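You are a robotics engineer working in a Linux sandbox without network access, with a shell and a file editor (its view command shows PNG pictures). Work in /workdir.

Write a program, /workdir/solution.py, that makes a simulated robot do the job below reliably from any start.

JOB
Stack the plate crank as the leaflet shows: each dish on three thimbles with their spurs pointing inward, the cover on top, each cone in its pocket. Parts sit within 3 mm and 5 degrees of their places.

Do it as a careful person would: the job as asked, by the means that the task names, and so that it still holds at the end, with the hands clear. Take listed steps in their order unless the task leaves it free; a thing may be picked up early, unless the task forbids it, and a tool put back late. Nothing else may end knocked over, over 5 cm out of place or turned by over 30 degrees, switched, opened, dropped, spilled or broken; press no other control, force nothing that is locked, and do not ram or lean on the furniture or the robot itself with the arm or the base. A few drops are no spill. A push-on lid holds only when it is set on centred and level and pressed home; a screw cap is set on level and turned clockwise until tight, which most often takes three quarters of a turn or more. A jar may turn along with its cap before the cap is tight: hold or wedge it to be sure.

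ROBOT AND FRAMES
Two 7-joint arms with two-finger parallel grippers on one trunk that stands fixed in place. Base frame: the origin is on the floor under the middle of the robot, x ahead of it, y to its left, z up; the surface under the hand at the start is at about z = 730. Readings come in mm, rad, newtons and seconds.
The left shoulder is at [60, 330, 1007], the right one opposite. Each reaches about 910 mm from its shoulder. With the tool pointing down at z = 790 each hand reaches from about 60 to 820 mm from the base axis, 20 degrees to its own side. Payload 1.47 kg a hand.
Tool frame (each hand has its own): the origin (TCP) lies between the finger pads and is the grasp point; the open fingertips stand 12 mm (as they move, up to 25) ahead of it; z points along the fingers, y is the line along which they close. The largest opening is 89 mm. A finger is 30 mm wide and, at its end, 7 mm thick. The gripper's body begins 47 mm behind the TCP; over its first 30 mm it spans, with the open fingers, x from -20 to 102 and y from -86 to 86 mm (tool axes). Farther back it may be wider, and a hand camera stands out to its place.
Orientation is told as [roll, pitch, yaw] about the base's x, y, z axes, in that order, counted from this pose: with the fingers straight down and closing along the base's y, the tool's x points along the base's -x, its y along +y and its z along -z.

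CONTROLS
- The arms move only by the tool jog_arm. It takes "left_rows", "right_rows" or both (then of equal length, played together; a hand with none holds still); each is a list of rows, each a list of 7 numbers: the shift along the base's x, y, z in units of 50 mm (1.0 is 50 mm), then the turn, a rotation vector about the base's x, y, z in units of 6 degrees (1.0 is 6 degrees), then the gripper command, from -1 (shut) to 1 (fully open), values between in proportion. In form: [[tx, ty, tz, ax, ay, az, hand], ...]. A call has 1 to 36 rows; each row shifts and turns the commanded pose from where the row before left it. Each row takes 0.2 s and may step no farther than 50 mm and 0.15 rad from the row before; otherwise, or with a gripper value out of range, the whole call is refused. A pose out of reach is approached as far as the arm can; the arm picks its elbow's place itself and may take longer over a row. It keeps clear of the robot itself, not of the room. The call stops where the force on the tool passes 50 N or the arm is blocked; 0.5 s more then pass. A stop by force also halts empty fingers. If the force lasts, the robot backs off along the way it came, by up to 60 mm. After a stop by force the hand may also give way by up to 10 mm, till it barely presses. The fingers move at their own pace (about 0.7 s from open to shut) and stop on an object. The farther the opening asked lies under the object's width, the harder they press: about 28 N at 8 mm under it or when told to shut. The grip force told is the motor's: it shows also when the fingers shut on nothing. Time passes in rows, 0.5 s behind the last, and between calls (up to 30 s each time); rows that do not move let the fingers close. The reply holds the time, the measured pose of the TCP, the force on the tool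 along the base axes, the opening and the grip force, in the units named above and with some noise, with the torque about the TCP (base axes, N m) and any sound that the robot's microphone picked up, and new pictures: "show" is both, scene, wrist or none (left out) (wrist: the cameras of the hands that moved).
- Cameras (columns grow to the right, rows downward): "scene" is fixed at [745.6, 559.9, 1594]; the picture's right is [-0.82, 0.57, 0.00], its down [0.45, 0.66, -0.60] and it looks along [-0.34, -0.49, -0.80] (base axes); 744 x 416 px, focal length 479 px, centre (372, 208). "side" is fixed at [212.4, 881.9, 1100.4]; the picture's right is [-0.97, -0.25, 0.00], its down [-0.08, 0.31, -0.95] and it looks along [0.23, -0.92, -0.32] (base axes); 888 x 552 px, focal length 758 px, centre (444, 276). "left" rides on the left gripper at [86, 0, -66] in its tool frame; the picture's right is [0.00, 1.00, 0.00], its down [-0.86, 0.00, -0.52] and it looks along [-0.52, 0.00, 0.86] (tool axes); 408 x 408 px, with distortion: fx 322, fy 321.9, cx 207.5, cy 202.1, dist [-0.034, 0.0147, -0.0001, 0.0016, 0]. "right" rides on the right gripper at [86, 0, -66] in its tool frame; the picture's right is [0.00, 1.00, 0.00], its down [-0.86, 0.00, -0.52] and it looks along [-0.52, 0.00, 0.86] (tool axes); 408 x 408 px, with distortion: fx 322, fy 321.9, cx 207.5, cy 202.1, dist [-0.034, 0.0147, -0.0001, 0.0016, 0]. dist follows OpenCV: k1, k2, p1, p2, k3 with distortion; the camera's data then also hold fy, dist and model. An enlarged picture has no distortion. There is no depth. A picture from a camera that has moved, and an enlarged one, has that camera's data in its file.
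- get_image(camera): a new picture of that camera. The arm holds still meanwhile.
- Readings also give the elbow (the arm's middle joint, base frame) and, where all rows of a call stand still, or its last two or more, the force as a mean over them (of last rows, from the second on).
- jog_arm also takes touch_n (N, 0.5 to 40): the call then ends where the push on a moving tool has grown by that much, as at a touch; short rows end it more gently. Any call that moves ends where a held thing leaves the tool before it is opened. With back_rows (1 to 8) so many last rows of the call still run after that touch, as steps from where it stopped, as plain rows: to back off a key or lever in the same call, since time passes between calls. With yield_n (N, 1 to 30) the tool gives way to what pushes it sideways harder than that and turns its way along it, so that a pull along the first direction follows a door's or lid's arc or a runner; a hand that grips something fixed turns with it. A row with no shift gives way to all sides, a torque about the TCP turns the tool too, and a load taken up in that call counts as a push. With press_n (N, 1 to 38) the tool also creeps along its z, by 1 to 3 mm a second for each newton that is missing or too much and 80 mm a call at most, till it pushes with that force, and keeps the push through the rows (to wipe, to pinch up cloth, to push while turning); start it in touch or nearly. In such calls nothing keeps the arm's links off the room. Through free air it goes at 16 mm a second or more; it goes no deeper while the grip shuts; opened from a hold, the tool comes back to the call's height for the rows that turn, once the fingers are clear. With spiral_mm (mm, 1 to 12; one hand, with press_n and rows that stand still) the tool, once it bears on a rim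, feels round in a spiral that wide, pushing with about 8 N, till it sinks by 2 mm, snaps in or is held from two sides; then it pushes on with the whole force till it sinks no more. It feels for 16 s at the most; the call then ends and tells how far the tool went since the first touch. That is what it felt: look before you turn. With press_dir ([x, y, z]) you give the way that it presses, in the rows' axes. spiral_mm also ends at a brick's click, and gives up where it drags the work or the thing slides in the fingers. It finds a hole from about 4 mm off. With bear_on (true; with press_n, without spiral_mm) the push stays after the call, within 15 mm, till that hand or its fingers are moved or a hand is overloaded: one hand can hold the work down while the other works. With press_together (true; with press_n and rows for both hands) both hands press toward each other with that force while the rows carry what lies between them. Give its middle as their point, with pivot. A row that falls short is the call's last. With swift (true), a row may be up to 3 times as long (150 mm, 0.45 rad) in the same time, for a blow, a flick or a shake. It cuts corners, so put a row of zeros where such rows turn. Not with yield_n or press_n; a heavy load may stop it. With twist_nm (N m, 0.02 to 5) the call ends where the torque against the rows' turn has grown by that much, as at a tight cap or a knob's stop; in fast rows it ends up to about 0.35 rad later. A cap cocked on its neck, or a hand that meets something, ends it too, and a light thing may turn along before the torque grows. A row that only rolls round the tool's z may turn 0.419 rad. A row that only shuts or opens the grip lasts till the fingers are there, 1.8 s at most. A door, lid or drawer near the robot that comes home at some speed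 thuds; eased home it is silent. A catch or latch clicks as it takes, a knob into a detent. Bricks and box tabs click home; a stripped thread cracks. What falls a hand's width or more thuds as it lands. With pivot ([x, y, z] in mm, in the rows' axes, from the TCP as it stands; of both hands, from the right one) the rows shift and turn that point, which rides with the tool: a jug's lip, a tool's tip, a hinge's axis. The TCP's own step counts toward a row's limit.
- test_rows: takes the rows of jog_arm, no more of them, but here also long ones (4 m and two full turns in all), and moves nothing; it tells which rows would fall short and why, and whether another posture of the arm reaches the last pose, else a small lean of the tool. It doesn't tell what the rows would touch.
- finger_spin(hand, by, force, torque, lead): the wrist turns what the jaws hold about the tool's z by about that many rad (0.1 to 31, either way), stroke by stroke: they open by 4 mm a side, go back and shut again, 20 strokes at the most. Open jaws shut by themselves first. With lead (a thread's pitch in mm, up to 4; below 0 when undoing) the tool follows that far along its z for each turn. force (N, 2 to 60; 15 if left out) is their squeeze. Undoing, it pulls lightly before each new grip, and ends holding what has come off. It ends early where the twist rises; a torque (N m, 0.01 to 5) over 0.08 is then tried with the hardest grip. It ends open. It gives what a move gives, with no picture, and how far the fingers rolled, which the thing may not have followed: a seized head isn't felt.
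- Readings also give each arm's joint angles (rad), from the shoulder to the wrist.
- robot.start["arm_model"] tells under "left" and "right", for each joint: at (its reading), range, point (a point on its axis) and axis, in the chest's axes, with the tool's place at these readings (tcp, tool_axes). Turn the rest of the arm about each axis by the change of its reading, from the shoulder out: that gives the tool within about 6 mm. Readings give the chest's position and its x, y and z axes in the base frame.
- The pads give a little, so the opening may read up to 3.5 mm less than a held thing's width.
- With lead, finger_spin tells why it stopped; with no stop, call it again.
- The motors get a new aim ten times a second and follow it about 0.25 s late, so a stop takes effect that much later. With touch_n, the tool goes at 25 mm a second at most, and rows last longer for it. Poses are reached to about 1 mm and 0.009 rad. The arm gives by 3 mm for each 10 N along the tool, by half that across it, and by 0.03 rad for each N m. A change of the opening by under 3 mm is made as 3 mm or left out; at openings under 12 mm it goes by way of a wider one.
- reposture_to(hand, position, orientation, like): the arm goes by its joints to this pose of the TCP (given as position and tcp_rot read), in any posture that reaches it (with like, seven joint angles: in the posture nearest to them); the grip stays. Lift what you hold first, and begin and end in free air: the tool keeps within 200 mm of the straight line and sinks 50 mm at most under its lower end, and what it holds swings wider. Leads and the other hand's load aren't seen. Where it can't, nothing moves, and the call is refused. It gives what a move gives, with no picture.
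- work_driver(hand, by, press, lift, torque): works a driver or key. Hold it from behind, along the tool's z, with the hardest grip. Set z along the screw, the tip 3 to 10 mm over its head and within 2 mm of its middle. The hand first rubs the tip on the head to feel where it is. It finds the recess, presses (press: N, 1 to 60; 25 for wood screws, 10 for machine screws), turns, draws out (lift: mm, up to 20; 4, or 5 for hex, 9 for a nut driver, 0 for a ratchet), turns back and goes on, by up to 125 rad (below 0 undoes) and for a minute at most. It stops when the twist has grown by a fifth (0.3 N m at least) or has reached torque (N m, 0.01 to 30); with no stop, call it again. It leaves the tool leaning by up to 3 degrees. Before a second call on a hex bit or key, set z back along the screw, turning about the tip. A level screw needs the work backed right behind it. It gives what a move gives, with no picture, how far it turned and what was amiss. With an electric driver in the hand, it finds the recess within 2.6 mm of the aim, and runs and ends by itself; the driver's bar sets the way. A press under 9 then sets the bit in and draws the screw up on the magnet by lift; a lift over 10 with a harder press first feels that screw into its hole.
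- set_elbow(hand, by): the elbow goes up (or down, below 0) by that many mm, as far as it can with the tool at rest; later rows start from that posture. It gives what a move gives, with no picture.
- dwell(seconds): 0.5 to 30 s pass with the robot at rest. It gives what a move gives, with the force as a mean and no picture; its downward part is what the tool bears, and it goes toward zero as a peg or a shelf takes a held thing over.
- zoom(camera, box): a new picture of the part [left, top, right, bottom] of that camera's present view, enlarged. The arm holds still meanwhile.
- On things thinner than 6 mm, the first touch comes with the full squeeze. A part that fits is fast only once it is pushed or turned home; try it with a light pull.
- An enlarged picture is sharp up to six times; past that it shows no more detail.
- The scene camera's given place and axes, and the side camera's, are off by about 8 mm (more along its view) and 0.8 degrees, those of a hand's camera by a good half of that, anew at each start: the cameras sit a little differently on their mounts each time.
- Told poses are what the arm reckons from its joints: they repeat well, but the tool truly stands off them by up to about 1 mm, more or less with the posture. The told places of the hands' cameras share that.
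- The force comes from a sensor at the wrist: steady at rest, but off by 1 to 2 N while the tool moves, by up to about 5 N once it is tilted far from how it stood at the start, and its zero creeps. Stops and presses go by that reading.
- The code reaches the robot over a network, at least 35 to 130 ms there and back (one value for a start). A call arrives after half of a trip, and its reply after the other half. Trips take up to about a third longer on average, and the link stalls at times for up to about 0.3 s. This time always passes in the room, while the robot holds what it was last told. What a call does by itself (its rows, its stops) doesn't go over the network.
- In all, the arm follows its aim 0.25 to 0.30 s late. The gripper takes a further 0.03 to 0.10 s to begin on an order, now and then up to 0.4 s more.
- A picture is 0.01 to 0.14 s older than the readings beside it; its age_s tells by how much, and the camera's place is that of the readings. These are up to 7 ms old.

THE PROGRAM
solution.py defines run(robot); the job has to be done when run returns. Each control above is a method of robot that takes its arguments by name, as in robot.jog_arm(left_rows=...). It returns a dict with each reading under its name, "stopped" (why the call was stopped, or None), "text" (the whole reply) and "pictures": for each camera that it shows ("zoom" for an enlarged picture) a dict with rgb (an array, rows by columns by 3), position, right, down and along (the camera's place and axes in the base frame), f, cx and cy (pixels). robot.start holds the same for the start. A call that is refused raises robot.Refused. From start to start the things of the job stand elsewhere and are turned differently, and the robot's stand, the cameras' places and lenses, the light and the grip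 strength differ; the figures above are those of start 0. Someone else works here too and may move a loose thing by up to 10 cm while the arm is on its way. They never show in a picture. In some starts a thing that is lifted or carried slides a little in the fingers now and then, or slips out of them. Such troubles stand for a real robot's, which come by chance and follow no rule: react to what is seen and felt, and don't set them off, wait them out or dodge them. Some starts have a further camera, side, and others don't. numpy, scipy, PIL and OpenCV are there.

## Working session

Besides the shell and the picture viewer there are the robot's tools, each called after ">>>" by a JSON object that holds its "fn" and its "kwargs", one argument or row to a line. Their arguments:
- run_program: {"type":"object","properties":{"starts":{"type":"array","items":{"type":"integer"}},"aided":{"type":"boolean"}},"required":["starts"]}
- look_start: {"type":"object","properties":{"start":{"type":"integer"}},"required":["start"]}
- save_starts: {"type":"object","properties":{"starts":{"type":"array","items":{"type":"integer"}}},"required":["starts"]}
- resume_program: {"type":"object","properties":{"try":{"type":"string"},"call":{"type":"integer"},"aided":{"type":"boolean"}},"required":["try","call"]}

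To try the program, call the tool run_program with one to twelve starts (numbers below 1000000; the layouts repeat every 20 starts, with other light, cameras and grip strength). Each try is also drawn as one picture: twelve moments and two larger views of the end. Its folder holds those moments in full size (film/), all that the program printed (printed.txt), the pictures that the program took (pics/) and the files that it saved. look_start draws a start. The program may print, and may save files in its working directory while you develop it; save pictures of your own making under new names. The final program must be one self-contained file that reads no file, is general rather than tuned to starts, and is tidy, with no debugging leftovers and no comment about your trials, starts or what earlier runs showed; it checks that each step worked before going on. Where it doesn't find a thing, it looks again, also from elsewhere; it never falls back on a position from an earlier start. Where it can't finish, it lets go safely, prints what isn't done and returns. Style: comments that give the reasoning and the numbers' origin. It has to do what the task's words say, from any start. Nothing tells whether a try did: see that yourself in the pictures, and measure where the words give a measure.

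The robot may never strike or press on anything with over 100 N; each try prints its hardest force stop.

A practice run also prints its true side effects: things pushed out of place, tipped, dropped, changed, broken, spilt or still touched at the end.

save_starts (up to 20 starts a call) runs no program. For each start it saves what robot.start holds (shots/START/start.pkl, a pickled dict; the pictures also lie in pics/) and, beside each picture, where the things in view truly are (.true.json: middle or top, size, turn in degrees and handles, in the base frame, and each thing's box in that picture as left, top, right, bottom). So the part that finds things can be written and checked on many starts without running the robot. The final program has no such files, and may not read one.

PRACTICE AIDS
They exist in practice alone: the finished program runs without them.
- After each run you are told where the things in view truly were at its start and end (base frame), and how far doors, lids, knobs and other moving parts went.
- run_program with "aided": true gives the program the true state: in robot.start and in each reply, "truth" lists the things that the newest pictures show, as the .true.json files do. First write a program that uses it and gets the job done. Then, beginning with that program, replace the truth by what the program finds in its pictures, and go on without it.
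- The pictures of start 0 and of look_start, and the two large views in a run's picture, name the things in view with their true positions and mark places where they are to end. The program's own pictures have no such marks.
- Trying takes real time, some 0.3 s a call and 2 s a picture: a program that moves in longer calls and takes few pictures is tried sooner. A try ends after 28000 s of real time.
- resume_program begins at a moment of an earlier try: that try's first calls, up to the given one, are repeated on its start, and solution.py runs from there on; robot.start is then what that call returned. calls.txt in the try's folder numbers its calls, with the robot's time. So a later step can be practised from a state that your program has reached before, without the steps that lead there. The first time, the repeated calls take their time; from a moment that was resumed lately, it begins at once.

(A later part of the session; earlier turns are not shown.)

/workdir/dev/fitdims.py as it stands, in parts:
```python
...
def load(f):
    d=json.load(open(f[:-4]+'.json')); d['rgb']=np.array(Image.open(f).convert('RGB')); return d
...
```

```bash
cd /workdir; ls -la . src dev runs; cat src/00_head.py src/10_geometry.py
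```

```text
.:
total 44
drwxr-xr-x  8 agent agent 4096 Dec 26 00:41 .
drwxr-xr-x 22 root  root  4096 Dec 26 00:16 ..
drwxr-xr-x  2 agent agent 4096 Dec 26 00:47 dev
-rw-r--r--  1 agent agent  692 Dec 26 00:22 mont.py
drwxr-xr-x  2 agent agent 4096 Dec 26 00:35 pics
drwxr-xr-x 18 agent agent 4096 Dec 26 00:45 runs
drwxr-xr-x 22 agent agent 4096 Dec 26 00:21 shots
-rw-r--r--  1 agent agent 3058 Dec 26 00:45 solution.py
drwxr-xr-x  2 agent agent 4096 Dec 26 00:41 src
drwxr-xr-x  3 agent agent 4096 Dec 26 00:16 start0
-rw-r--r--  1 agent agent  580 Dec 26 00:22 tr.py

dev:
total 56
drwxr-xr-x 2 agent agent 4096 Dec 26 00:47 .
drwxr-xr-x 8 agent agent 4096 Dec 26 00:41 ..
-rw-r--r-- 1 agent agent 2085 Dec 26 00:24 explib.py
-rw-r--r-- 1 agent agent 1937 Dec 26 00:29 explibq.py
-rw-r--r-- 1 agent agent 1527 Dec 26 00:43 fit2.py
-rw-r--r-- 1 agent agent  430 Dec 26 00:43 fit3.py
-rw-r--r-- 1 agent agent 8881 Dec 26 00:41 fitdims.py
-rw-r--r-- 1 agent agent  984 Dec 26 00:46 hand.py
-rw-r--r-- 1 agent agent 1465 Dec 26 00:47 leaf.py
-rw-r--r-- 1 agent agent  675 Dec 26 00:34 ml.py
-rw-r--r-- 1 agent agent  599 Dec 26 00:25 mz.py
-rw-r--r-- 1 agent agent 1536 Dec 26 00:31 ortho.py

runs:
total 72
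drwxr-xr-x 18 agent agent 4096 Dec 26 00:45 .
drwxr-xr-x  8 agent agent 4096 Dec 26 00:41 ..
drwxr-xr-x  4 agent agent 4096 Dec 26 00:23 002_start0
drwxr-xr-x  4 agent agent 4096 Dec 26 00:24 003_start0
drwxr-xr-x  4 agent agent 4096 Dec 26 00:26 004_start0
drwxr-xr-x  4 agent agent 4096 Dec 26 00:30 005_start0
drwxr-xr-x  4 agent agent 4096 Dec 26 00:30 005_start1
drwxr-xr-x  4 agent agent 4096 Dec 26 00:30 005_start2
drwxr-xr-x  4 agent agent 4096 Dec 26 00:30 005_start3
drwxr-xr-x  4 agent agent 4096 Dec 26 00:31 005_start4
drwxr-xr-x  4 agent agent 4096 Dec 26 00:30 005_start5
drwxr-xr-x  4 agent agent 4096 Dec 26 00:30 005_start6
drwxr-xr-x  4 agent agent 4096 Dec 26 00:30 005_start7
drwxr-xr-x  4 agent agent 4096 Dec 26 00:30 005_start8
drwxr-xr-x  4 agent agent 4096 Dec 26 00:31 005_start9
drwxr-xr-x  4 agent agent 4096 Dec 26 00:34 006_start1
drwxr-xr-x  4 agent agent 4096 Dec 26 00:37 007_start1
drwxr-xr-x  4 agent agent 4096 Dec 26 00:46 008_start0

src:
total 20
drwxr-xr-x 2 agent agent 4096 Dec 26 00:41 .
drwxr-xr-x 8 agent agent 4096 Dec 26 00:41 ..
-rw-r--r-- 1 agent agent  166 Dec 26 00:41 00_head.py
-rw-r--r-- 1 agent agent 5666 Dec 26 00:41 10_geometry.py
import itertools

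import cv2
import numpy as np
from numpy.linalg import inv, norm
from scipy.spatial import ConvexHull
from scipy.spatial.transform import Rotation

# ----------------------------------------------------------------------------------------------
# Poses (4 x 4 matrices, mm) and solid shapes
# ----------------------------------------------------------------------------------------------

def pose(at=(0, 0, 0), turn=np.eye(3)):
    T = np.eye(4)
    T[:3, :3], T[:3, 3] = turn, at
    return T


def turn_by(vector):
    return cv2.Rodrigues(np.asarray(vector, float))[0]


def turn_of(matrix):
    return Rotation.from_matrix(matrix[:3, :3]).as_rotvec()


def about(axis, degrees):
    return turn_by(np.eye(3)['xyz'.index(axis)] * np.radians(degrees))


def flat(x=0.0, y=0.0, z=0.0, yaw=0.0):
    return pose((x, y, z), about('z', yaw))


def moved(T, points):
    return np.asarray(points, float) @ T[:3, :3].T + T[:3, 3]


def heading(vector):
    return np.degrees(np.arctan2(vector[1], vector[0]))


def yaw_of(T):
    return heading(T[:2, 0])


def tilt_of(T):
    return np.degrees(np.arccos(np.clip(T[2, 2], -1, 1)))


def wrap(degrees, period=360):
    return (degrees + period / 2) % period - period / 2


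def apart(a, b):
    """Distance between two poses as seen from above."""
    return norm(a[:2, 3] - b[:2, 3])


def ring(radius, z, x=0.0, y=0.0):
    """Corners of a circle, enough of them to keep the chords within 0.05 mm of it."""
    angle = np.linspace(0, 2 * np.pi, 72 if radius > 20 else 36 if radius > 6 else 24, endpoint=False)
    return np.c_[x + radius * np.cos(angle), y + radius * np.sin(angle), np.full(len(angle), z)]


def lathe(profile, x=0.0, y=0.0):
    """A convex solid of revolution from (radius, z) pairs."""
    unit = ring(profile[0][0], 0) / profile[0][0]
    return np.vstack([unit * r + (x, y, z) for r, z in profile])


def mirrored(half, z):
    """A polygon at height z from its (x, y) corners on one side of the x axis."""
    return np.array([(x, y, z) for x, y in half] + [(x, -y, z) for x, y in half[::-1]], float)


def block(xs, ys, zs):
    return np.array(list(itertools.product(xs, ys, zs)), float)


class Shape:
    """A rigid body: convex solids, plus rims (polygons drawn on a face, such as a hole's mouth).

    It keeps sample points along all edges, to be matched with pictures, and the solids' planes,
    to tell what it hides and how near things come to it.
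    """

    def __init__(self, solids, rims=(), step=2.0):
        edges, planes = [], []
        for corners in solids:
            hull = ConvexHull(corners)
            planes.append(np.unique(hull.equations.round(4), axis=0))
            for face, others in enumerate(hull.neighbors):
                for k, other in enumerate(others):
                    n1, n2 = hull.equations[[face, other], :3]
                    if other > face and n1 @ n2 < 0.9998:
                        # Facets that meet at under 20 degrees stand for a round surface.
                        edges.append((*corners[np.delete(hull.simplices[face], k)], n1, n2, n1 @ n2 > 0.94))
        for corners, normal in rims:
            edges += [(a, b, normal, normal, False) for a, b in zip(corners, np.roll(corners, 1, axis=0))]
        rows = []
        for a, b, n1, n2, smooth in edges:
            length = norm(b - a)
            count = max(1, round(length / step))
            rows += [(*(a + (b - a) * (i + 0.5) / count), *((b - a) / length), *n1, *n2, smooth, length / count)
                     for i in range(count)]
        rows = np.array(rows)
        self.points, self.tangents, self.n1, self.n2 = np.split(rows[:, :12], 4, axis=1)
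        self.smooth, self.lengths = rows[:, 12] > 0, rows[:, 13]
        self.planes = np.vstack(planes)
        self.first = np.cumsum([0] + [len(p) for p in planes[:-1]])
        self.corners = np.vstack(solids)
        self.middle = (self.corners.min(0) + self.corners.max(0)) / 2
        self.radius = norm(self.corners - self.middle, axis=1).max()

    def hides(self, points, eye):
        """Which of the points the body hides from the eye (all in the body's frame)."""
        hidden = np.zeros(len(points), bool)
        rays = eye - points
        nearest = np.clip(np.sum((self.middle - points) * rays, 1) / np.sum(rays * rays, 1), 0, 1)
        near = norm(points + nearest[:, None] * rays - self.middle, axis=1) < self.radius
        if near.any():
            # The solids are shrunk by 0.1 mm so that no edge is hidden by its own faces.
            start = points[near] @ self.planes[:, :3].T + self.planes[:, 3] + 0.1
            end = self.planes[:, :3] @ eye + self.planes[:, 3] + 0.1
            cross = start / (start - end + 1e-9)
            enter = np.where(start > 0, np.where(end > 0, 2.0, cross), 0.0)
            leave = np.where((start <= 0) & (end > 0), cross, 1.0)
            hidden[near] = (np.maximum.reduceat(enter, self.first, 1)
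                            < np.minimum.reduceat(leave, self.first, 1)).any(1)
        return hidden

    def seen_from(self, eye):
        """Indices of the edge samples that show from the eye: creases, and round faces' outlines."""
        rays = eye - self.points
        front1, front2 = np.sum(rays * self.n1, 1) > 0, np.sum(rays * self.n2, 1) > 0
        shown = np.flatnonzero(np.where(self.smooth, front1 != front2, front1 | front2))
        return shown[~self.hides(self.points[shown], eye)]

    def gap(self, points):
        """The least distance of the points from the body (a lower bound; below 0 inside it)."""
        outside = norm(points - self.middle, axis=1) - self.radius
        near = points[outside < 25]
        if not len(near):
            return outside.min()
        return np.maximum.reduceat(near @ self.planes[:, :3].T + self.planes[:, 3], self.first, 1).min()
```

```bash
cd /workdir; cat dev/fitdims.py; cat dev/explib.py; cat dev/mz.py dev/ml.py dev/ortho.py
```

```text
import json,glob,sys
from PIL import Image
from scipy.spatial import cKDTree
exec(open('src/00_head.py').read()); exec(open('src/10_geometry.py').read())
UP=np.array([0,0,1.])
def load(f):
    d=json.load(open(f[:-4]+'.json')); d['rgb']=np.array(Image.open(f).convert('RGB')); return d
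def feat(rgb,s=1.0):
    im=cv2.GaussianBlur(rgb.astype(np.float32),(0,0),s)+25
    L=np.log(im); return np.dstack([L.mean(2),1.5*(L[...,0]-L[...,2]),1.5*(L[...,1]-.5*L[...,0]-.5*L[...,2])])
PEGS=lambda R:[(R*np.cos(a),R*np.sin(a)) for a in np.radians([60,180,300])]
def base(p):
    h=p['h'];c=p['c']
    out=[(p['xf'],p['yf']),(p['xs'],p['ys']),(p['xb'],p['yb'])]
    top=[(p['xf']-c,p['yf']-c*.9),(p['xs'],p['ys']-c*1.05),(p['xb']+c,p['yb']-c*.58)]
    S=[np.vstack([mirrored(out,0),mirrored(out,h-c),mirrored(top,h)]),block((p['r0'],p['r1']),(-p['ry'],p['ry']),(h,h+p['rh']))]
    S+=[lathe([(p['pr'],h),(p['pr'],h+p['p1']),(p['pt'],h+p['p2'])],x,y) for x,y in PEGS(p['R'])]
    rims=[(mirrored([(p['k1'],p['w1']),(p['k0'],p['w0'])],h+p['rh'])+(0,k*p['pitch'],0),UP) for k in(-1,0,1)]
    rims+=[(mirrored([(p['j1'],p['v1']),(p['j0'],p['v0'])],h+p['rh']-p['jd'])+(0,k*p['pitch'],0),UP) for k in(-1,0,1)]
    s=Shape(S,rims,3); s.planes[s.first[1]:s.first[2]][s.planes[s.first[1]:s.first[2],2]>.9,3]+=p['jd']; return s
def thimble(p):
    return Shape([lathe([(p['r'],0),(p['r'],p['h']-p['cz']),(p['r']-p['c'],p['h'])]),lathe([(p['pr'],p['h']),(p['pr'],p['p1']),(p['pt'],p['p2'])]),
      np.vstack([block([10],(-p['w0'],p['w0']),(p['z0'],p['zt'])),block([p['L']],(-p['w1'],p['w1']),(p['z1'],p['zt']))])],(),1)
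def cone(p):
    c=p['c']; out=[(p['l'],p['w1']),(-p['l'],p['w0'])]; top=[(p['l']-c,p['w1']-c*1.35),(-p['l']+c,p['w0']-c*.75)]
    sp=[(p['a0'],0,p['h']),(p['a1'],p['aw'],p['h']),(p['a1'],-p['aw'],p['h']),(p['b0'],p['by'],p['H']),(p['b1'],p['by']+p['bw'],p['H']),(p['b1'],p['by']-p['bw'],p['H'])]
    return Shape([np.vstack([mirrored(out,0),mirrored(out,p['h']-c),mirrored(top,p['h'])]),np.array(sp)],(),1)
def cover(p):
    S=[lathe([(p['kr'],p['k0']),(p['kr'],p['kh']-p['kc']),(p['kr']-p['kc'],p['kh'])])]; rims=[]
    for a in (60,180,300):
        T=flat(yaw=a); S+=[moved(T,lathe([(p['er'],0),(p['er'],p['eh'])],p['R'])),moved(T,np.vstack([block((0,p['R']-8),(-p['aw'],p['aw']),(p['a0'],p['ah']-p['ac'])),block((0,p['R']-8),(-p['aw']+p['ac'],p['aw']-p['ac']),[p['ah']])]))]
        rims.append((moved(T,ring(p['hr'],p['eh'],p['R'])),UP))
    return Shape(S,rims,2)
def dish(p):
    s=Shape([lathe([(p['r']-p['b'],0),(p['r'],p['b']),(p['r'],p['h']-p['cz']),(p['r']-p['c'],p['h'])])],[(ring(p['ri'],p['h']),UP)],3); return s
M=dict(base=(base,dict(h=16,c=1.5,xf=108,yf=80,xs=30,ys=90,xb=-79,yb=30,r0=67,r1=103,ry=67,rh=6,pr=5.25,p1=6.5,p2=9,pt=3.8,R=58,k1=95,w1=12.8,k0=76,w0=7.2,pitch=45,j1=93.8,v1=11.2,j0=77.2,v0=6.3,jd=1.2)),
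 th=(thimble,dict(r=11,h=30,c=.8,cz=.8,pr=5.25,p1=36.5,p2=39,pt=3.8,w0=5,w1=2.75,z0=2,z1=7,zt=10,L=29)),
 cone=(cone,dict(l=7.5,w1=10,w0=5.5,h=14,c=1,a0=-5.5,a1=4,aw=6,b0=0.5,b1=4,bw=2,by=0,H=54)),
 cover=(cover,dict(kr=11,k0=0,kh=26,kc=1,er=11.5,eh=8,R=58,aw=7,a0=0,ah=8,ac=.8,hr=5.75)),
 dish=(dish,dict(r=45,b=1,h=17,c=1,cz=1,ri=41)))
def cam(d,D): return pose(d['position'],np.array([d['right'],d['down'],d['along']]).T)@D
def pr(d,q,off): return np.c_[d['f']*q[:,0]/q[:,2]+d['cx']+off,d['f']*q[:,1]/q[:,2]+d['cy']+off]
def match(d,C,T,s,reach,off):
    E=inv(C)@T; i=s.seen_from(inv(E)[:3,3]); q=moved(E,s.points[i]); uv=pr(d,q,off); t=pr(d,q+.1*s.tangents[i]@E[:3,:3].T,off)-uv
    t/=norm(t,axis=1)[:,None]+1e-9; n=np.c_[-t[:,1],t[:,0]]; sc=d['f']/q[:,2].mean(); R=int(max(3,reach*sc))+2
    k=np.arange(-R,R+1); F=d.setdefault('F',feat(d['rgb']))
    prof=sum(cv2.remap(F,(uv[:,None]+k[None,:,None]*n[:,None]+j*t[:,None]).astype(np.float32),None,cv2.INTER_LINEAR,borderMode=cv2.BORDER_REPLICATE) for j in(-2,0,2))/3
    g=norm(prof[:,2:]-prof[:,:-2],axis=2)/2; pk=(g[:,1:-1]>g[:,:-2])&(g[:,1:-1]>=g[:,2:]); kk=k[2:-2]
    st=g[:,1:-1]**2/(g[:,1:-1]**2+.012**2)*pk*np.exp(-.5*(kk/(R*.5))**2); b=st.argmax(1); a=np.arange(len(b))
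    y0,y1,y2=g[a,b],g[a,b+1],g[a,b+2]; r=kk[b]+.5*(y0-y2)/(y0-2*y1+y2-1e-9)
    ok=(st[a,b]>.15)&(uv>R+1).all(1)&(uv<406-R).all(1)&(prof[:,:,0].min(1)>np.log(25+30))
    w=y1**2/(y1**2+.012**2)
    return i[ok],uv[ok]+r[ok,None]*n[ok],n[ok],w[ok],sc,uv
def step(v): return pose(v[:3],turn_by(v[3:]))
def solve(objs,D,off,reach,freeD,freeP,perview):
    # unknowns: camera (6), offset (1), per object pose (6) + params, per view (3)
    cols=7; lay=[]
    for o in objs:
        keys=[k for k in o['p'] if freeP and k not in o.get('fix',())]; lay.append((cols,keys)); cols+=6+len(keys)+3*len(o['pics'])
    J=[];r=[];W=[];tags=[]
    for o,(c0,keys) in zip(objs,lay):
        s=o['f'](o['p']); dP=[]
        for k in keys:
            s2=o['f']({**o['p'],k:o['p'][k]+.01}); A=lambda s:np.c_[s.points,np.abs(s.tangents)*2,(s.n1+s.n2)]
            dd,j=cKDTree(A(s2)).query(A(s)); v=(s2.points[j]-s.points)/.01; v[dd>.2]=0; dP.append(v)
        o.setdefault('e',np.zeros((len(o['pics']),3)))
        for vi,d in enumerate(o['pics']):
            C=pose(o['e'][vi])@cam(d,D); i,m,n,w,sc,_=match(d,C,o['T'],s,reach,off)
            f=lambda C,T,P,off=off:np.sum((pr(d,moved(inv(C)@T,P),off)-m)*n,1)/sc
            P=s.points[i]; r0=f(C,o['T'],P); j=np.zeros((len(i),cols))
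            for a in range(6):
                e=np.eye(6)[a]*1e-4; j[:,a]=(f(C@step(e),o['T'],P)-r0)/1e-4; j[:,c0+a]=(f(C,o['T']@step(e),P)-r0)/1e-4
                if a<3: j[:,c0+6+len(keys)+3*vi+a]=(f(step(e)@C,o['T'],P)-r0)/1e-4
            j[:,6]=f(C,o['T'],P,off+1)-r0
            for a,v in enumerate(dP): j[:,c0+6+a]=(f(C,o['T'],P+.01*v[i])-r0)/.01
            J.append(j);r.append(r0);W.append(w*np.minimum(s.lengths[i],2)/2);tags+=[o['name']]*len(i)
    J=np.vstack(J);r=np.concatenate(r);W=np.concatenate(W); sg=np.zeros(cols); x0=np.zeros(cols)
    sg[:7]=[4,4,4,.01,.01,.01,.5 if freeP else 1e-6] if freeD else 1e-6
    for o,(c0,keys) in zip(objs,lay):
        sg[c0:c0+6]=[20,20,o.get('sz',5),1e-3,1e-3,1]; x0[c0+2]=o['T'][2,3]-742; x0[c0+3:c0+5]=o['T'][2,1],-o['T'][2,0]; sg[c0+6:c0+6+len(keys)]=.3
        k=c0+6+len(keys); sg[k:k+o['e'].size]=perview; x0[k:k+o['e'].size]=o['e'].ravel()
    x=np.zeros(cols)
    for it in range(6):
        e=r+J@x; w=W/(1+(e/(reach*.25))**2)/.4**2
        x=-np.linalg.solve(J.T@(J*w[:,None])+np.diag(sg**-2.),J.T@(w*r)+x0/sg**2)
    e=r+J@x; tags=np.array(tags)
    for o,(c0,keys) in zip(objs,lay):
        o['T']=o['T']@step(x[c0:c0+6]); o['med']=np.median(np.abs(e[tags==o['name']]))
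        for a,k in enumerate(keys): o['p'][k]+=x[c0+6+a]
        k=c0+6+len(keys); o['e']+=x[k:k+o['e'].size].reshape(-1,3)
    return D@step(x[:6]),off+x[6]
def draw(objs,D,off,out,sel,n=4):
    ims=[]
    for o in objs:
        s=o['f'](o['p'])
        for vi,d in enumerate(o['pics']):
            if vi not in sel: continue
            uv=match(d,pose(o['e'][vi])@cam(d,D),o['T'],s,1,off)[-1]; im=cv2.resize(d['rgb'],None,fx=1.25,fy=1.25,interpolation=cv2.INTER_CUBIC)
            for u in (uv+.5)*1.25-.5: cv2.circle(im,tuple(np.round(u*16).astype(int).tolist()),12,(0,255,255),-1,cv2.LINE_AA,4)
            ims.append(im)
    while len(ims)%n: ims.append(0*ims[0])
    Image.fromarray(np.vstack([np.hstack(ims[i:i+n]) for i in range(0,len(ims),n)])).save(out)
def show(objs,D,off):
    print('cam',D[:3,3].round(2),np.degrees(turn_of(D)).round(2),'off',round(off,2))
    for o in objs: print(o['name'],o['T'][:3,3].round(2),round(yaw_of(o['T']),2),'med',round(o['med'],3),'e',np.abs(o['e']).max(0).round(2),' '.join(f'{k}={v:.2f}' for k,v in o['p'].items()))
if __name__=='__main__':
    F=[load(f) for f in sorted(glob.glob('runs/006_start1/pics/*zoom.png'))]
    O=lambda n,T,pics,**k:dict(name=n,f=M[n][0],p=dict(M[n][1]),T=T,pics=pics,**k)
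    b=O('base',flat(375-14.5,39.3,742,3),F[:11],sz=.3); D=np.eye(4); off=-.5
    for reach in (8,8,6,4,3,2,1.5): D,off=solve([b],D,off,reach,1,0,.05)
    for reach in (1.5,1.5,1,1,.8,.8): D,off=solve([b],D,off,reach,1,1,.3)
    show([b],D,off)
    t=O('th',flat(383-9*np.cos(np.radians(71)),-91-9*np.sin(np.radians(71)),742,71),F[20:27],sz=.3)
    c=O('cone',flat(506,-295,742,15),F[11:20],sz=.3)
    for reach in (5,5,4,3,2,1.5): solve([t,c],D,off,reach,0,0,.05)
    for reach in (3,3,2,2,1.5,1.5,1,1,.8,.8,.5,.5): solve([t,c],D,off,reach,0,1,.3)
    for reach in (.7,.6,.5,.5): D,off=solve([b,t,c],D,off,reach,1,1,.3)
    show([b,t,c],D,off); print(b['e'].round(2).T)
    draw([b,t,c],D,off,'pics/a.png',(0,2,4),3)
    v=O('cover',flat(520,282,742,0),F[27:31],sz=1); d=O('dish',flat(415,205,742,0),F[34:37],sz=1); D=np.eye(4)
    for reach in (10,8,8,6,4,3,2,1.5): D,_=solve([v,d],D,off,reach,1,0,.05)
    for reach in (3,3,2,2,1.5,1.5,1,1,.8,.8,.6): D,_=solve([v,d],D,off,reach,1,1,.3)
    show([v,d],D,off); draw([v,d],D,off,'pics/b.png',(0,1,2),3)
import numpy as np, pickle, time
from scipy.spatial.transform import Rotation as Rot
R0=np.diag([-1.,1,-1])
def rot(rpy): return Rot.from_euler('xyz',rpy).as_matrix()@R0
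class X:
    def __init__(s,robot):
        s.r=robot; s.last=robot.start; s.g={'left':1,'right':1}; s.log=[]
    def pose(s,h): return np.array(s.last[h+'_position']),rot(s.last[h+'_tcp_rot'])
    def go(s,h,p,rpy=(0,0,0),g=None,step=45,**kw):
        p0,Ra=s.pose(h); R=rot(np.radians(rpy))
        if g is not None: s.g[h]=g
        w=Rot.from_matrix(R@Ra.T).as_rotvec(); d=np.array(p)-p0
        n=int(max(1,np.ceil(np.linalg.norm(d)/step),np.ceil(np.linalg.norm(w)/.14)))
        row=list(d/n/50)+list(np.degrees(w)/n/6)+[s.g[h]]
        while n>0:
            s.last=s.r.jog_arm(**{h+'_rows':[row]*min(n,36)},**kw); n-=36
        p1,R1=s.pose(h)
        print(h,'go',np.round(p,1),rpy,'err',np.round(p1-p,1),np.round(np.degrees(Rot.from_matrix(R1@R.T).as_rotvec()),2),s.last['stopped'],s.last['time_s'],'F',s.last[h+'_wrist_force'],s.last[h+'_opening'],s.last[h+'_finger_force'])
        return s.last
    def keep(s,tag,rep,cam):
        s.log.append((tag,rep['pictures'][cam],{k:v for k,v in rep.items() if k!='pictures'}))
    def img(s,cam,tag=''):
        rep=s.r.get_image(camera=cam); s.keep(tag,rep,cam); return rep
    def zoom(s,cam,box,tag=''):
        rep=s.r.zoom(camera=cam,box=[int(b) for b in box]); s.keep(tag,rep,'zoom'); return rep
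    def campose(s,h):
        p,R=s.pose(h)
        c=p+R@np.array([86,0,-66.]); A=R@np.array([[0,1,0],[-.8556,0,-.5176],[-.5176,0,.8556]]).T
        return c,A
    def zoomat(s,h,P,half,tag=''):
        c,A=s.campose(h); q=A.T@(np.array(P)-c); u=207.5+322*q[0]/q[2]; v=202+322*q[1]/q[2]; r=max(half*322/q[2],34)
        r=min(r,203); u=np.clip(u,r,408-r); v=np.clip(v,r,408-r)
        return s.zoom(h,[u-r,v-r,u+r,v+r],tag)
    def lookat(s,h,P,dist,rpy):
        R=rot(np.radians(rpy)); al=R@np.array([-.5176,0,.8556]); c=np.array(P)-al*dist
        return s.go(h,c-R@np.array([86,0,-66.]),rpy)
    def save(s,f='log.pkl'): pickle.dump(s.log,open(f,'wb'))
import sys,glob,numpy as np,cv2
from PIL import Image
out=sys.argv[1]; n=int(sys.argv[2]); sc=float(sys.argv[3]); fs=sys.argv[4:]
ims=[]
for f in fs:
    im=np.array(Image.open(f).convert('RGB'))
    im=cv2.resize(im,None,fx=sc,fy=sc,interpolation=cv2.INTER_CUBIC if sc>1 else cv2.INTER_AREA)
    cv2.putText(im,f.split('/')[-1][:-4],(3,12),0,.4,(255,255,0),1); ims.append(im)
H=max(i.shape[0] for i in ims);W=max(i.shape[1] for i in ims)
M=np.zeros((H*((len(ims)+n-1)//n),W*n,3),np.uint8)
for k,i in enumerate(ims): M[k//n*H:k//n*H+i.shape[0],k%n*W:k%n*W+i.shape[1]]=i
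Image.fromarray(M).save(out)
import sys,pickle,numpy as np,cv2
from PIL import Image
out=sys.argv[1]; n=int(sys.argv[2]); sc=float(sys.argv[3]); L=pickle.load(open(sys.argv[4]+'/log.pkl','rb')); tags=sys.argv[5:]
ims=[]
for i,(t,p,r) in enumerate(L):
    if t not in tags and str(i) not in tags: continue
    im=cv2.resize(p['rgb'],None,fx=sc,fy=sc,interpolation=cv2.INTER_CUBIC if sc>1 else cv2.INTER_AREA)
    cv2.putText(im,f'{i} {t}',(3,12),0,.45,(255,255,0),1); ims.append(im)
H=max(i.shape[0] for i in ims);W=max(i.shape[1] for i in ims)
M=np.zeros((H*((len(ims)+n-1)//n),W*n,3),np.uint8)
for k,i in enumerate(ims): M[k//n*H:k//n*H+i.shape[0],k%n*W:k%n*W+i.shape[1]]=i
Image.fromarray(M).save(out)
import pickle,sys,numpy as np,cv2,glob
from PIL import Image
def proj(pic,P):
    q=(P-pic['position'])@np.array([pic['right'],pic['down'],pic['along']]).T
    x=q[...,0]/q[...,2]; y=q[...,1]/q[...,2]
    if 'dist' in pic:
        k1,k2,p1,p2,k3=pic['dist']; r=x*x+y*y; f=1+k1*r+k2*r*r
        x,y=x*f+2*p1*x*y+p2*(r+2*x*x),y*f+p1*(r+2*y*y)+2*p2*x*y
    return np.stack([pic['f']*x+pic['cx'],pic.get('fy',pic['f'])*y+pic['cy']],-1),q
def ortho(pics,z=750):
    X,Y=np.meshgrid(np.arange(800,180,-1.),np.arange(520,-680,-1.),indexing='ij')
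    P=np.stack([X,Y,0*X+z],-1); best=np.full(X.shape,1e9); out=np.zeros(X.shape+(3,),np.uint8)
    for p in pics:
        uv,q=proj(p,P); im=cv2.remap(p['rgb'],uv.astype(np.float32),None,cv2.INTER_LINEAR)
        ok=(uv>2).all(-1)&(uv<405).all(-1)&~((uv[...,1]>258)&(abs(uv[...,0]-204)>110))
        d=np.where(ok,np.linalg.norm(q,axis=-1),1e10); m=d<best; out[m]=im[m]; best[m]=d[m]
    return out
if __name__=='__main__':
    ims=[];lf=[]
    for d in sys.argv[2:]:
        L=pickle.load(open(d+'/log.pkl','rb'))
        o=ortho([p for t,p,r in L if t=='survey']); cv2.putText(o,d,(5,25),0,1,(255,255,0),2); ims.append(cv2.resize(o,None,fx=.66,fy=.66,interpolation=cv2.INTER_AREA))
        lf+=[p['rgb'][::-1,::-1] for t,p,r in L if t=='leaf']
    if len(ims)%2: ims.append(0*ims[0])
    Image.fromarray(np.vstack([np.hstack(ims[i:i+2]) for i in range(0,len(ims),2)])).save(sys.argv[1])
    if len(lf)==10: Image.fromarray(np.vstack([np.hstack(lf[i:i+5]) for i in (0,5)])).save('pics/leaf.png')
```

View /workdir/start0/pics/000_scene.png

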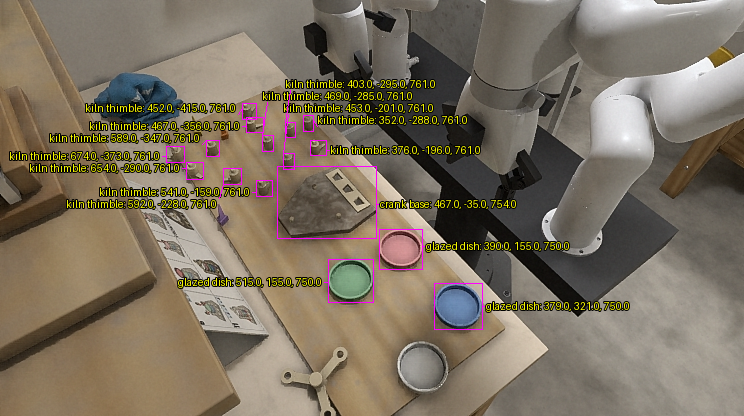

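```bash
cd /workdir; python3 dev/ortho.py pics/o.png runs/005_start0 runs/005_start2 runs/005_start6 runs/005_start7; python3 dev/ml.py pics/m.png 5 1 runs/005_start6 survey; python3 - <<'E'
import pickle
L=pickle.load(open('runs/005_start6/log.pkl','rb'))
for t,p,r in L: print(t,{k:(v if k!='rgb' else v.shape) for k,v in p.items()})
E
cat solution.py
```

```text
leaf {'position': array([ 353.7,  -29.9, 1033.2]), 'right': array([1.2e-03, 1.0e+00, 6.0e-04]), 'down': array([ 0.6291, -0.0012,  0.7774]), 'along': array([ 7.774e-01, -6.000e-04, -6.291e-01]), 'f': 430.6, 'cx': 242.2, 'cy': 151.9, 'age_s': 0.018, 'rgb': (408, 408, 3)}
survey {'position': array([ 349.8,  -19.2, 1070.6]), 'right': array([0.0024, 1.    , 0.0019]), 'down': array([ 0.9983, -0.0025,  0.0579]), 'along': array([ 0.0579,  0.0018, -0.9983]), 'f': 322.0, 'cx': 207.5, 'cy': 202.1, 'fy': 321.9, 'dist': array([-0.034 ,  0.0147, -0.0001,  0.0016,  0.    ]), 'model': 'radial', 'age_s': 0.039, 'rgb': (408, 408, 3)}
survey {'position': array([ 470.4,  -20.5, 1071.3]), 'right': array([-0.,  1., -0.]), 'down': array([9.466e-01, 1.000e-04, 3.225e-01]), 'along': array([ 3.225e-01,  1.000e-04, -9.466e-01]), 'f': 322.0, 'cx': 207.5, 'cy': 202.1, 'fy': 321.9, 'dist': array([-0.034 ,  0.0147, -0.0001,  0.0016,  0.    ]), 'model': 'radial', 'age_s': 0.025, 'rgb': (408, 408, 3)}
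survey {'position': array([ 469.8, -220.7, 1070. ]), 'right': array([-0.0049,  1.    ,  0.0083]), 'down': array([0.9452, 0.0019, 0.3264]), 'along': array([ 0.3263,  0.0094, -0.9452]), 'f': 322.0, 'cx': 207.5, 'cy': 202.1, 'fy': 321.9, 'dist': array([-0.034 ,  0.0147, -0.0001,  0.0016,  0.    ]), 'model': 'radial', 'age_s': 0.02, 'rgb': (408, 408, 3)}
survey {'position': array([ 350.7, -219.4, 1071.4]), 'right': array([-3.0e-04,  1.0e+00, -4.8e-03]), 'down': array([9.984e-01, 6.000e-04, 5.570e-02]), 'along': array([ 0.0557, -0.0047, -0.9984]), 'f': 322.0, 'cx': 207.5, 'cy': 202.1, 'fy': 321.9, 'dist': array([-0.034 ,  0.0147, -0.0001,  0.0016,  0.    ]), 'model': 'radial', 'age_s': 0.025, 'rgb': (408, 408, 3)}
survey {'position': array([ 350.3, -418.9, 1070.8]), 'right': array([0.0026, 1.    , 0.0012]), 'down': array([ 0.9985, -0.0027,  0.0536]), 'along': array([ 0.0536,  0.001 , -0.9985]), 'f': 322.0, 'cx': 207.5, 'cy': 202.1, 'fy': 321.9, 'dist': array([-0.034 ,  0.0147, -0.0001,  0.0016,  0.    ]), 'model': 'radial', 'age_s': 0.039, 'rgb': (408, 408, 3)}
survey {'position': array([ 467.7, -420.1, 1071.1]), 'right': array([ 2.0e-04,  1.0e+00, -3.8e-03]), 'down': array([0.9451, 0.001 , 0.3269]), 'along': array([ 0.3269, -0.0038, -0.945 ]), 'f': 322.0, 'cx': 207.5, 'cy': 202.1, 'fy': 321.9, 'dist': array([-0.034 ,  0.0147, -0.0001,  0.0016,  0.    ]), 'model': 'radial', 'age_s': 0.044, 'rgb': (408, 408, 3)}
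survey {'position': array([ 348.8,  329.5, 1072.1]), 'right': array([0.0026, 1.    , 0.0023]), 'down': array([ 0.9985, -0.0028,  0.0551]), 'along': array([ 0.0551,  0.0022, -0.9985]), 'f': 322.0, 'cx': 207.5, 'cy': 202.1, 'fy': 321.9, 'dist': array([-0.034 ,  0.0147, -0.0001,  0.0016,  0.    ]), 'model': 'radial', 'age_s': 0.025, 'rgb': (408, 408, 3)}
survey {'position': array([ 469.8,  328.8, 1071.1]), 'right': array([6.0e-04, 1.0e+00, 1.5e-03]), 'down': array([ 0.9481, -0.0011,  0.3181]), 'along': array([ 0.3181,  0.0013, -0.9481]), 'f': 322.0, 'cx': 207.5, 'cy': 202.1, 'fy': 321.9, 'dist': array([-0.034 ,  0.0147, -0.0001,  0.0016,  0.    ]), 'model': 'radial', 'age_s': 0.043, 'rgb': (408, 408, 3)}
survey {'position': array([ 469.1,  131.1, 1071.2]), 'right': array([ 1.1e-03,  1.0e+00, -5.0e-04]), 'down': array([ 9.421e-01, -8.000e-04,  3.355e-01]), 'along': array([ 3.355e-01, -9.000e-04, -9.421e-01]), 'f': 322.0, 'cx': 207.5, 'cy': 202.1, 'fy': 321.9, 'dist': array([-0.034 ,  0.0147, -0.0001,  0.0016,  0.    ]), 'model': 'radial', 'age_s': 0.038, 'rgb': (408, 408, 3)}
survey {'position': array([ 348.5,  128. , 1071.9]), 'right': array([-4.0e-04,  1.0e+00,  1.2e-03]), 'down': array([9.984e-01, 3.000e-04, 5.590e-02]), 'along': array([ 0.0559,  0.0013, -0.9984]), 'f': 322.0, 'cx': 207.5, 'cy': 202.1, 'fy': 321.9, 'dist': array([-0.034 ,  0.0147, -0.0001,  0.0016,  0.    ]), 'model': 'radial', 'age_s': 0.033, 'rgb': (408, 408, 3)}
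import numpy as np, pickle, time
from scipy.spatial.transform import Rotation as Rot
R0=np.diag([-1.,1,-1])
def rot(rpy): return Rot.from_euler('xyz',rpy).as_matrix()@R0
class X:
    def __init__(s,robot):
        s.r=robot; s.last=robot.start; s.g={'left':1,'right':1}; s.log=[]
    def pose(s,h): return np.array(s.last[h+'_position']),rot(s.last[h+'_tcp_rot'])
    def go(s,h,p,rpy=(0,0,0),g=None,step=45,**kw):
        p0,Ra=s.pose(h); R=rot(np.radians(rpy))
        if g is not None: s.g[h]=g
        w=Rot.from_matrix(R@Ra.T).as_rotvec(); d=np.array(p)-p0
        n=int(max(1,np.ceil(np.linalg.norm(d)/step),np.ceil(np.linalg.norm(w)/.14)))
        row=list(d/n/50)+list(np.degrees(w)/n/6)+[s.g[h]]
        while n>0:
            s.last=s.r.jog_arm(**{h+'_rows':[row]*min(n,36)},**kw); n-=36
        p1,R1=s.pose(h)
        if s.last["stopped"] or np.abs(p1-p).max()>2: print(h,p,p1,s.last["stopped"])
        return s.last
    def keep(s,tag,rep,cam):
        s.log.append((tag,rep['pictures'][cam],{k:v for k,v in rep.items() if k!='pictures'}))
    def img(s,cam,tag=''):
        rep=s.r.get_image(camera=cam); s.keep(tag,rep,cam); return rep
    def zoom(s,cam,box,tag=''):
        rep=s.r.zoom(camera=cam,box=[int(b) for b in box]); s.keep(tag,rep,'zoom'); return rep
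    def campose(s,h):
        p,R=s.pose(h)
        c=p+R@np.array([86,0,-66.]); A=R@np.array([[0,1,0],[-.8556,0,-.5176],[-.5176,0,.8556]]).T
        return c,A
    def zoomat(s,h,P,half,tag=''):
        c,A=s.campose(h); q=A.T@(np.array(P)-c); u=207.5+322*q[0]/q[2]; v=202+322*q[1]/q[2]; r=max(half*322/q[2],34)
        r=min(r,203); u=np.clip(u,r,408-r); v=np.clip(v,r,408-r)
        return s.zoom(h,[u-r,v-r,u+r,v+r],tag)
    def lookat(s,h,P,dist,rpy):
        R=rot(np.radians(rpy)); al=R@np.array([-.5176,0,.8556]); c=np.array(P)-al*dist
        return s.go(h,c-R@np.array([86,0,-66.]),rpy)
    def save(s,f='log.pkl'): pickle.dump(s.log,open(f,'wb'))
def run(robot):
    x=X(robot)
    x.go('right',[380,-400,1000])
    S=robot.start['pictures']['side']
    def side(tag):
        p,R=x.pose('left'); q=np.array([S['right'],S['down'],S['along']])@(p+[0,0,95]-S['position']); u=S['cx']+S['f']*q[0]/q[2]; v=S['cy']+S['f']*q[1]/q[2]; r=140*S['f']/q[2]
        rep=robot.zoom(camera='side',box=[int(u-r),int(max(0,v-r)),int(u+r),int(v+r)]); x.log.append((tag,rep['pictures']['zoom'],dict(p=p,R=R)))
    x.go('left',[430,60,900],(0,0,15),g=-.3); x.last=robot.dwell(seconds=1); side('hand')
    x.go('left',[430,60,900],(0,0,105),g=-.3); side('hand')
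    x.go('left',[430,60,900],(0,0,105),g=-.85);x.last=robot.dwell(seconds=1); side('hand')
    x.go('left',[430,60,900],(0,0,105),g=1);x.last=robot.dwell(seconds=1); side('hand')
    for h in('left','right'):
        x.last=robot.set_elbow(hand=h,by=300); print(x.last['text'])
    x.go('left',[380,450,1000],(0,0,105))
    for y in (-150,60):
        x.go('right',[560,y,1000],(0,-20,-20)); x.zoom('right',[0,0,408,408],'leaf')
        x.go('right',[500,y,1100],(0,-25,-10)); x.zoom('right',[0,0,408,408],'leaf')
    x.save()
```

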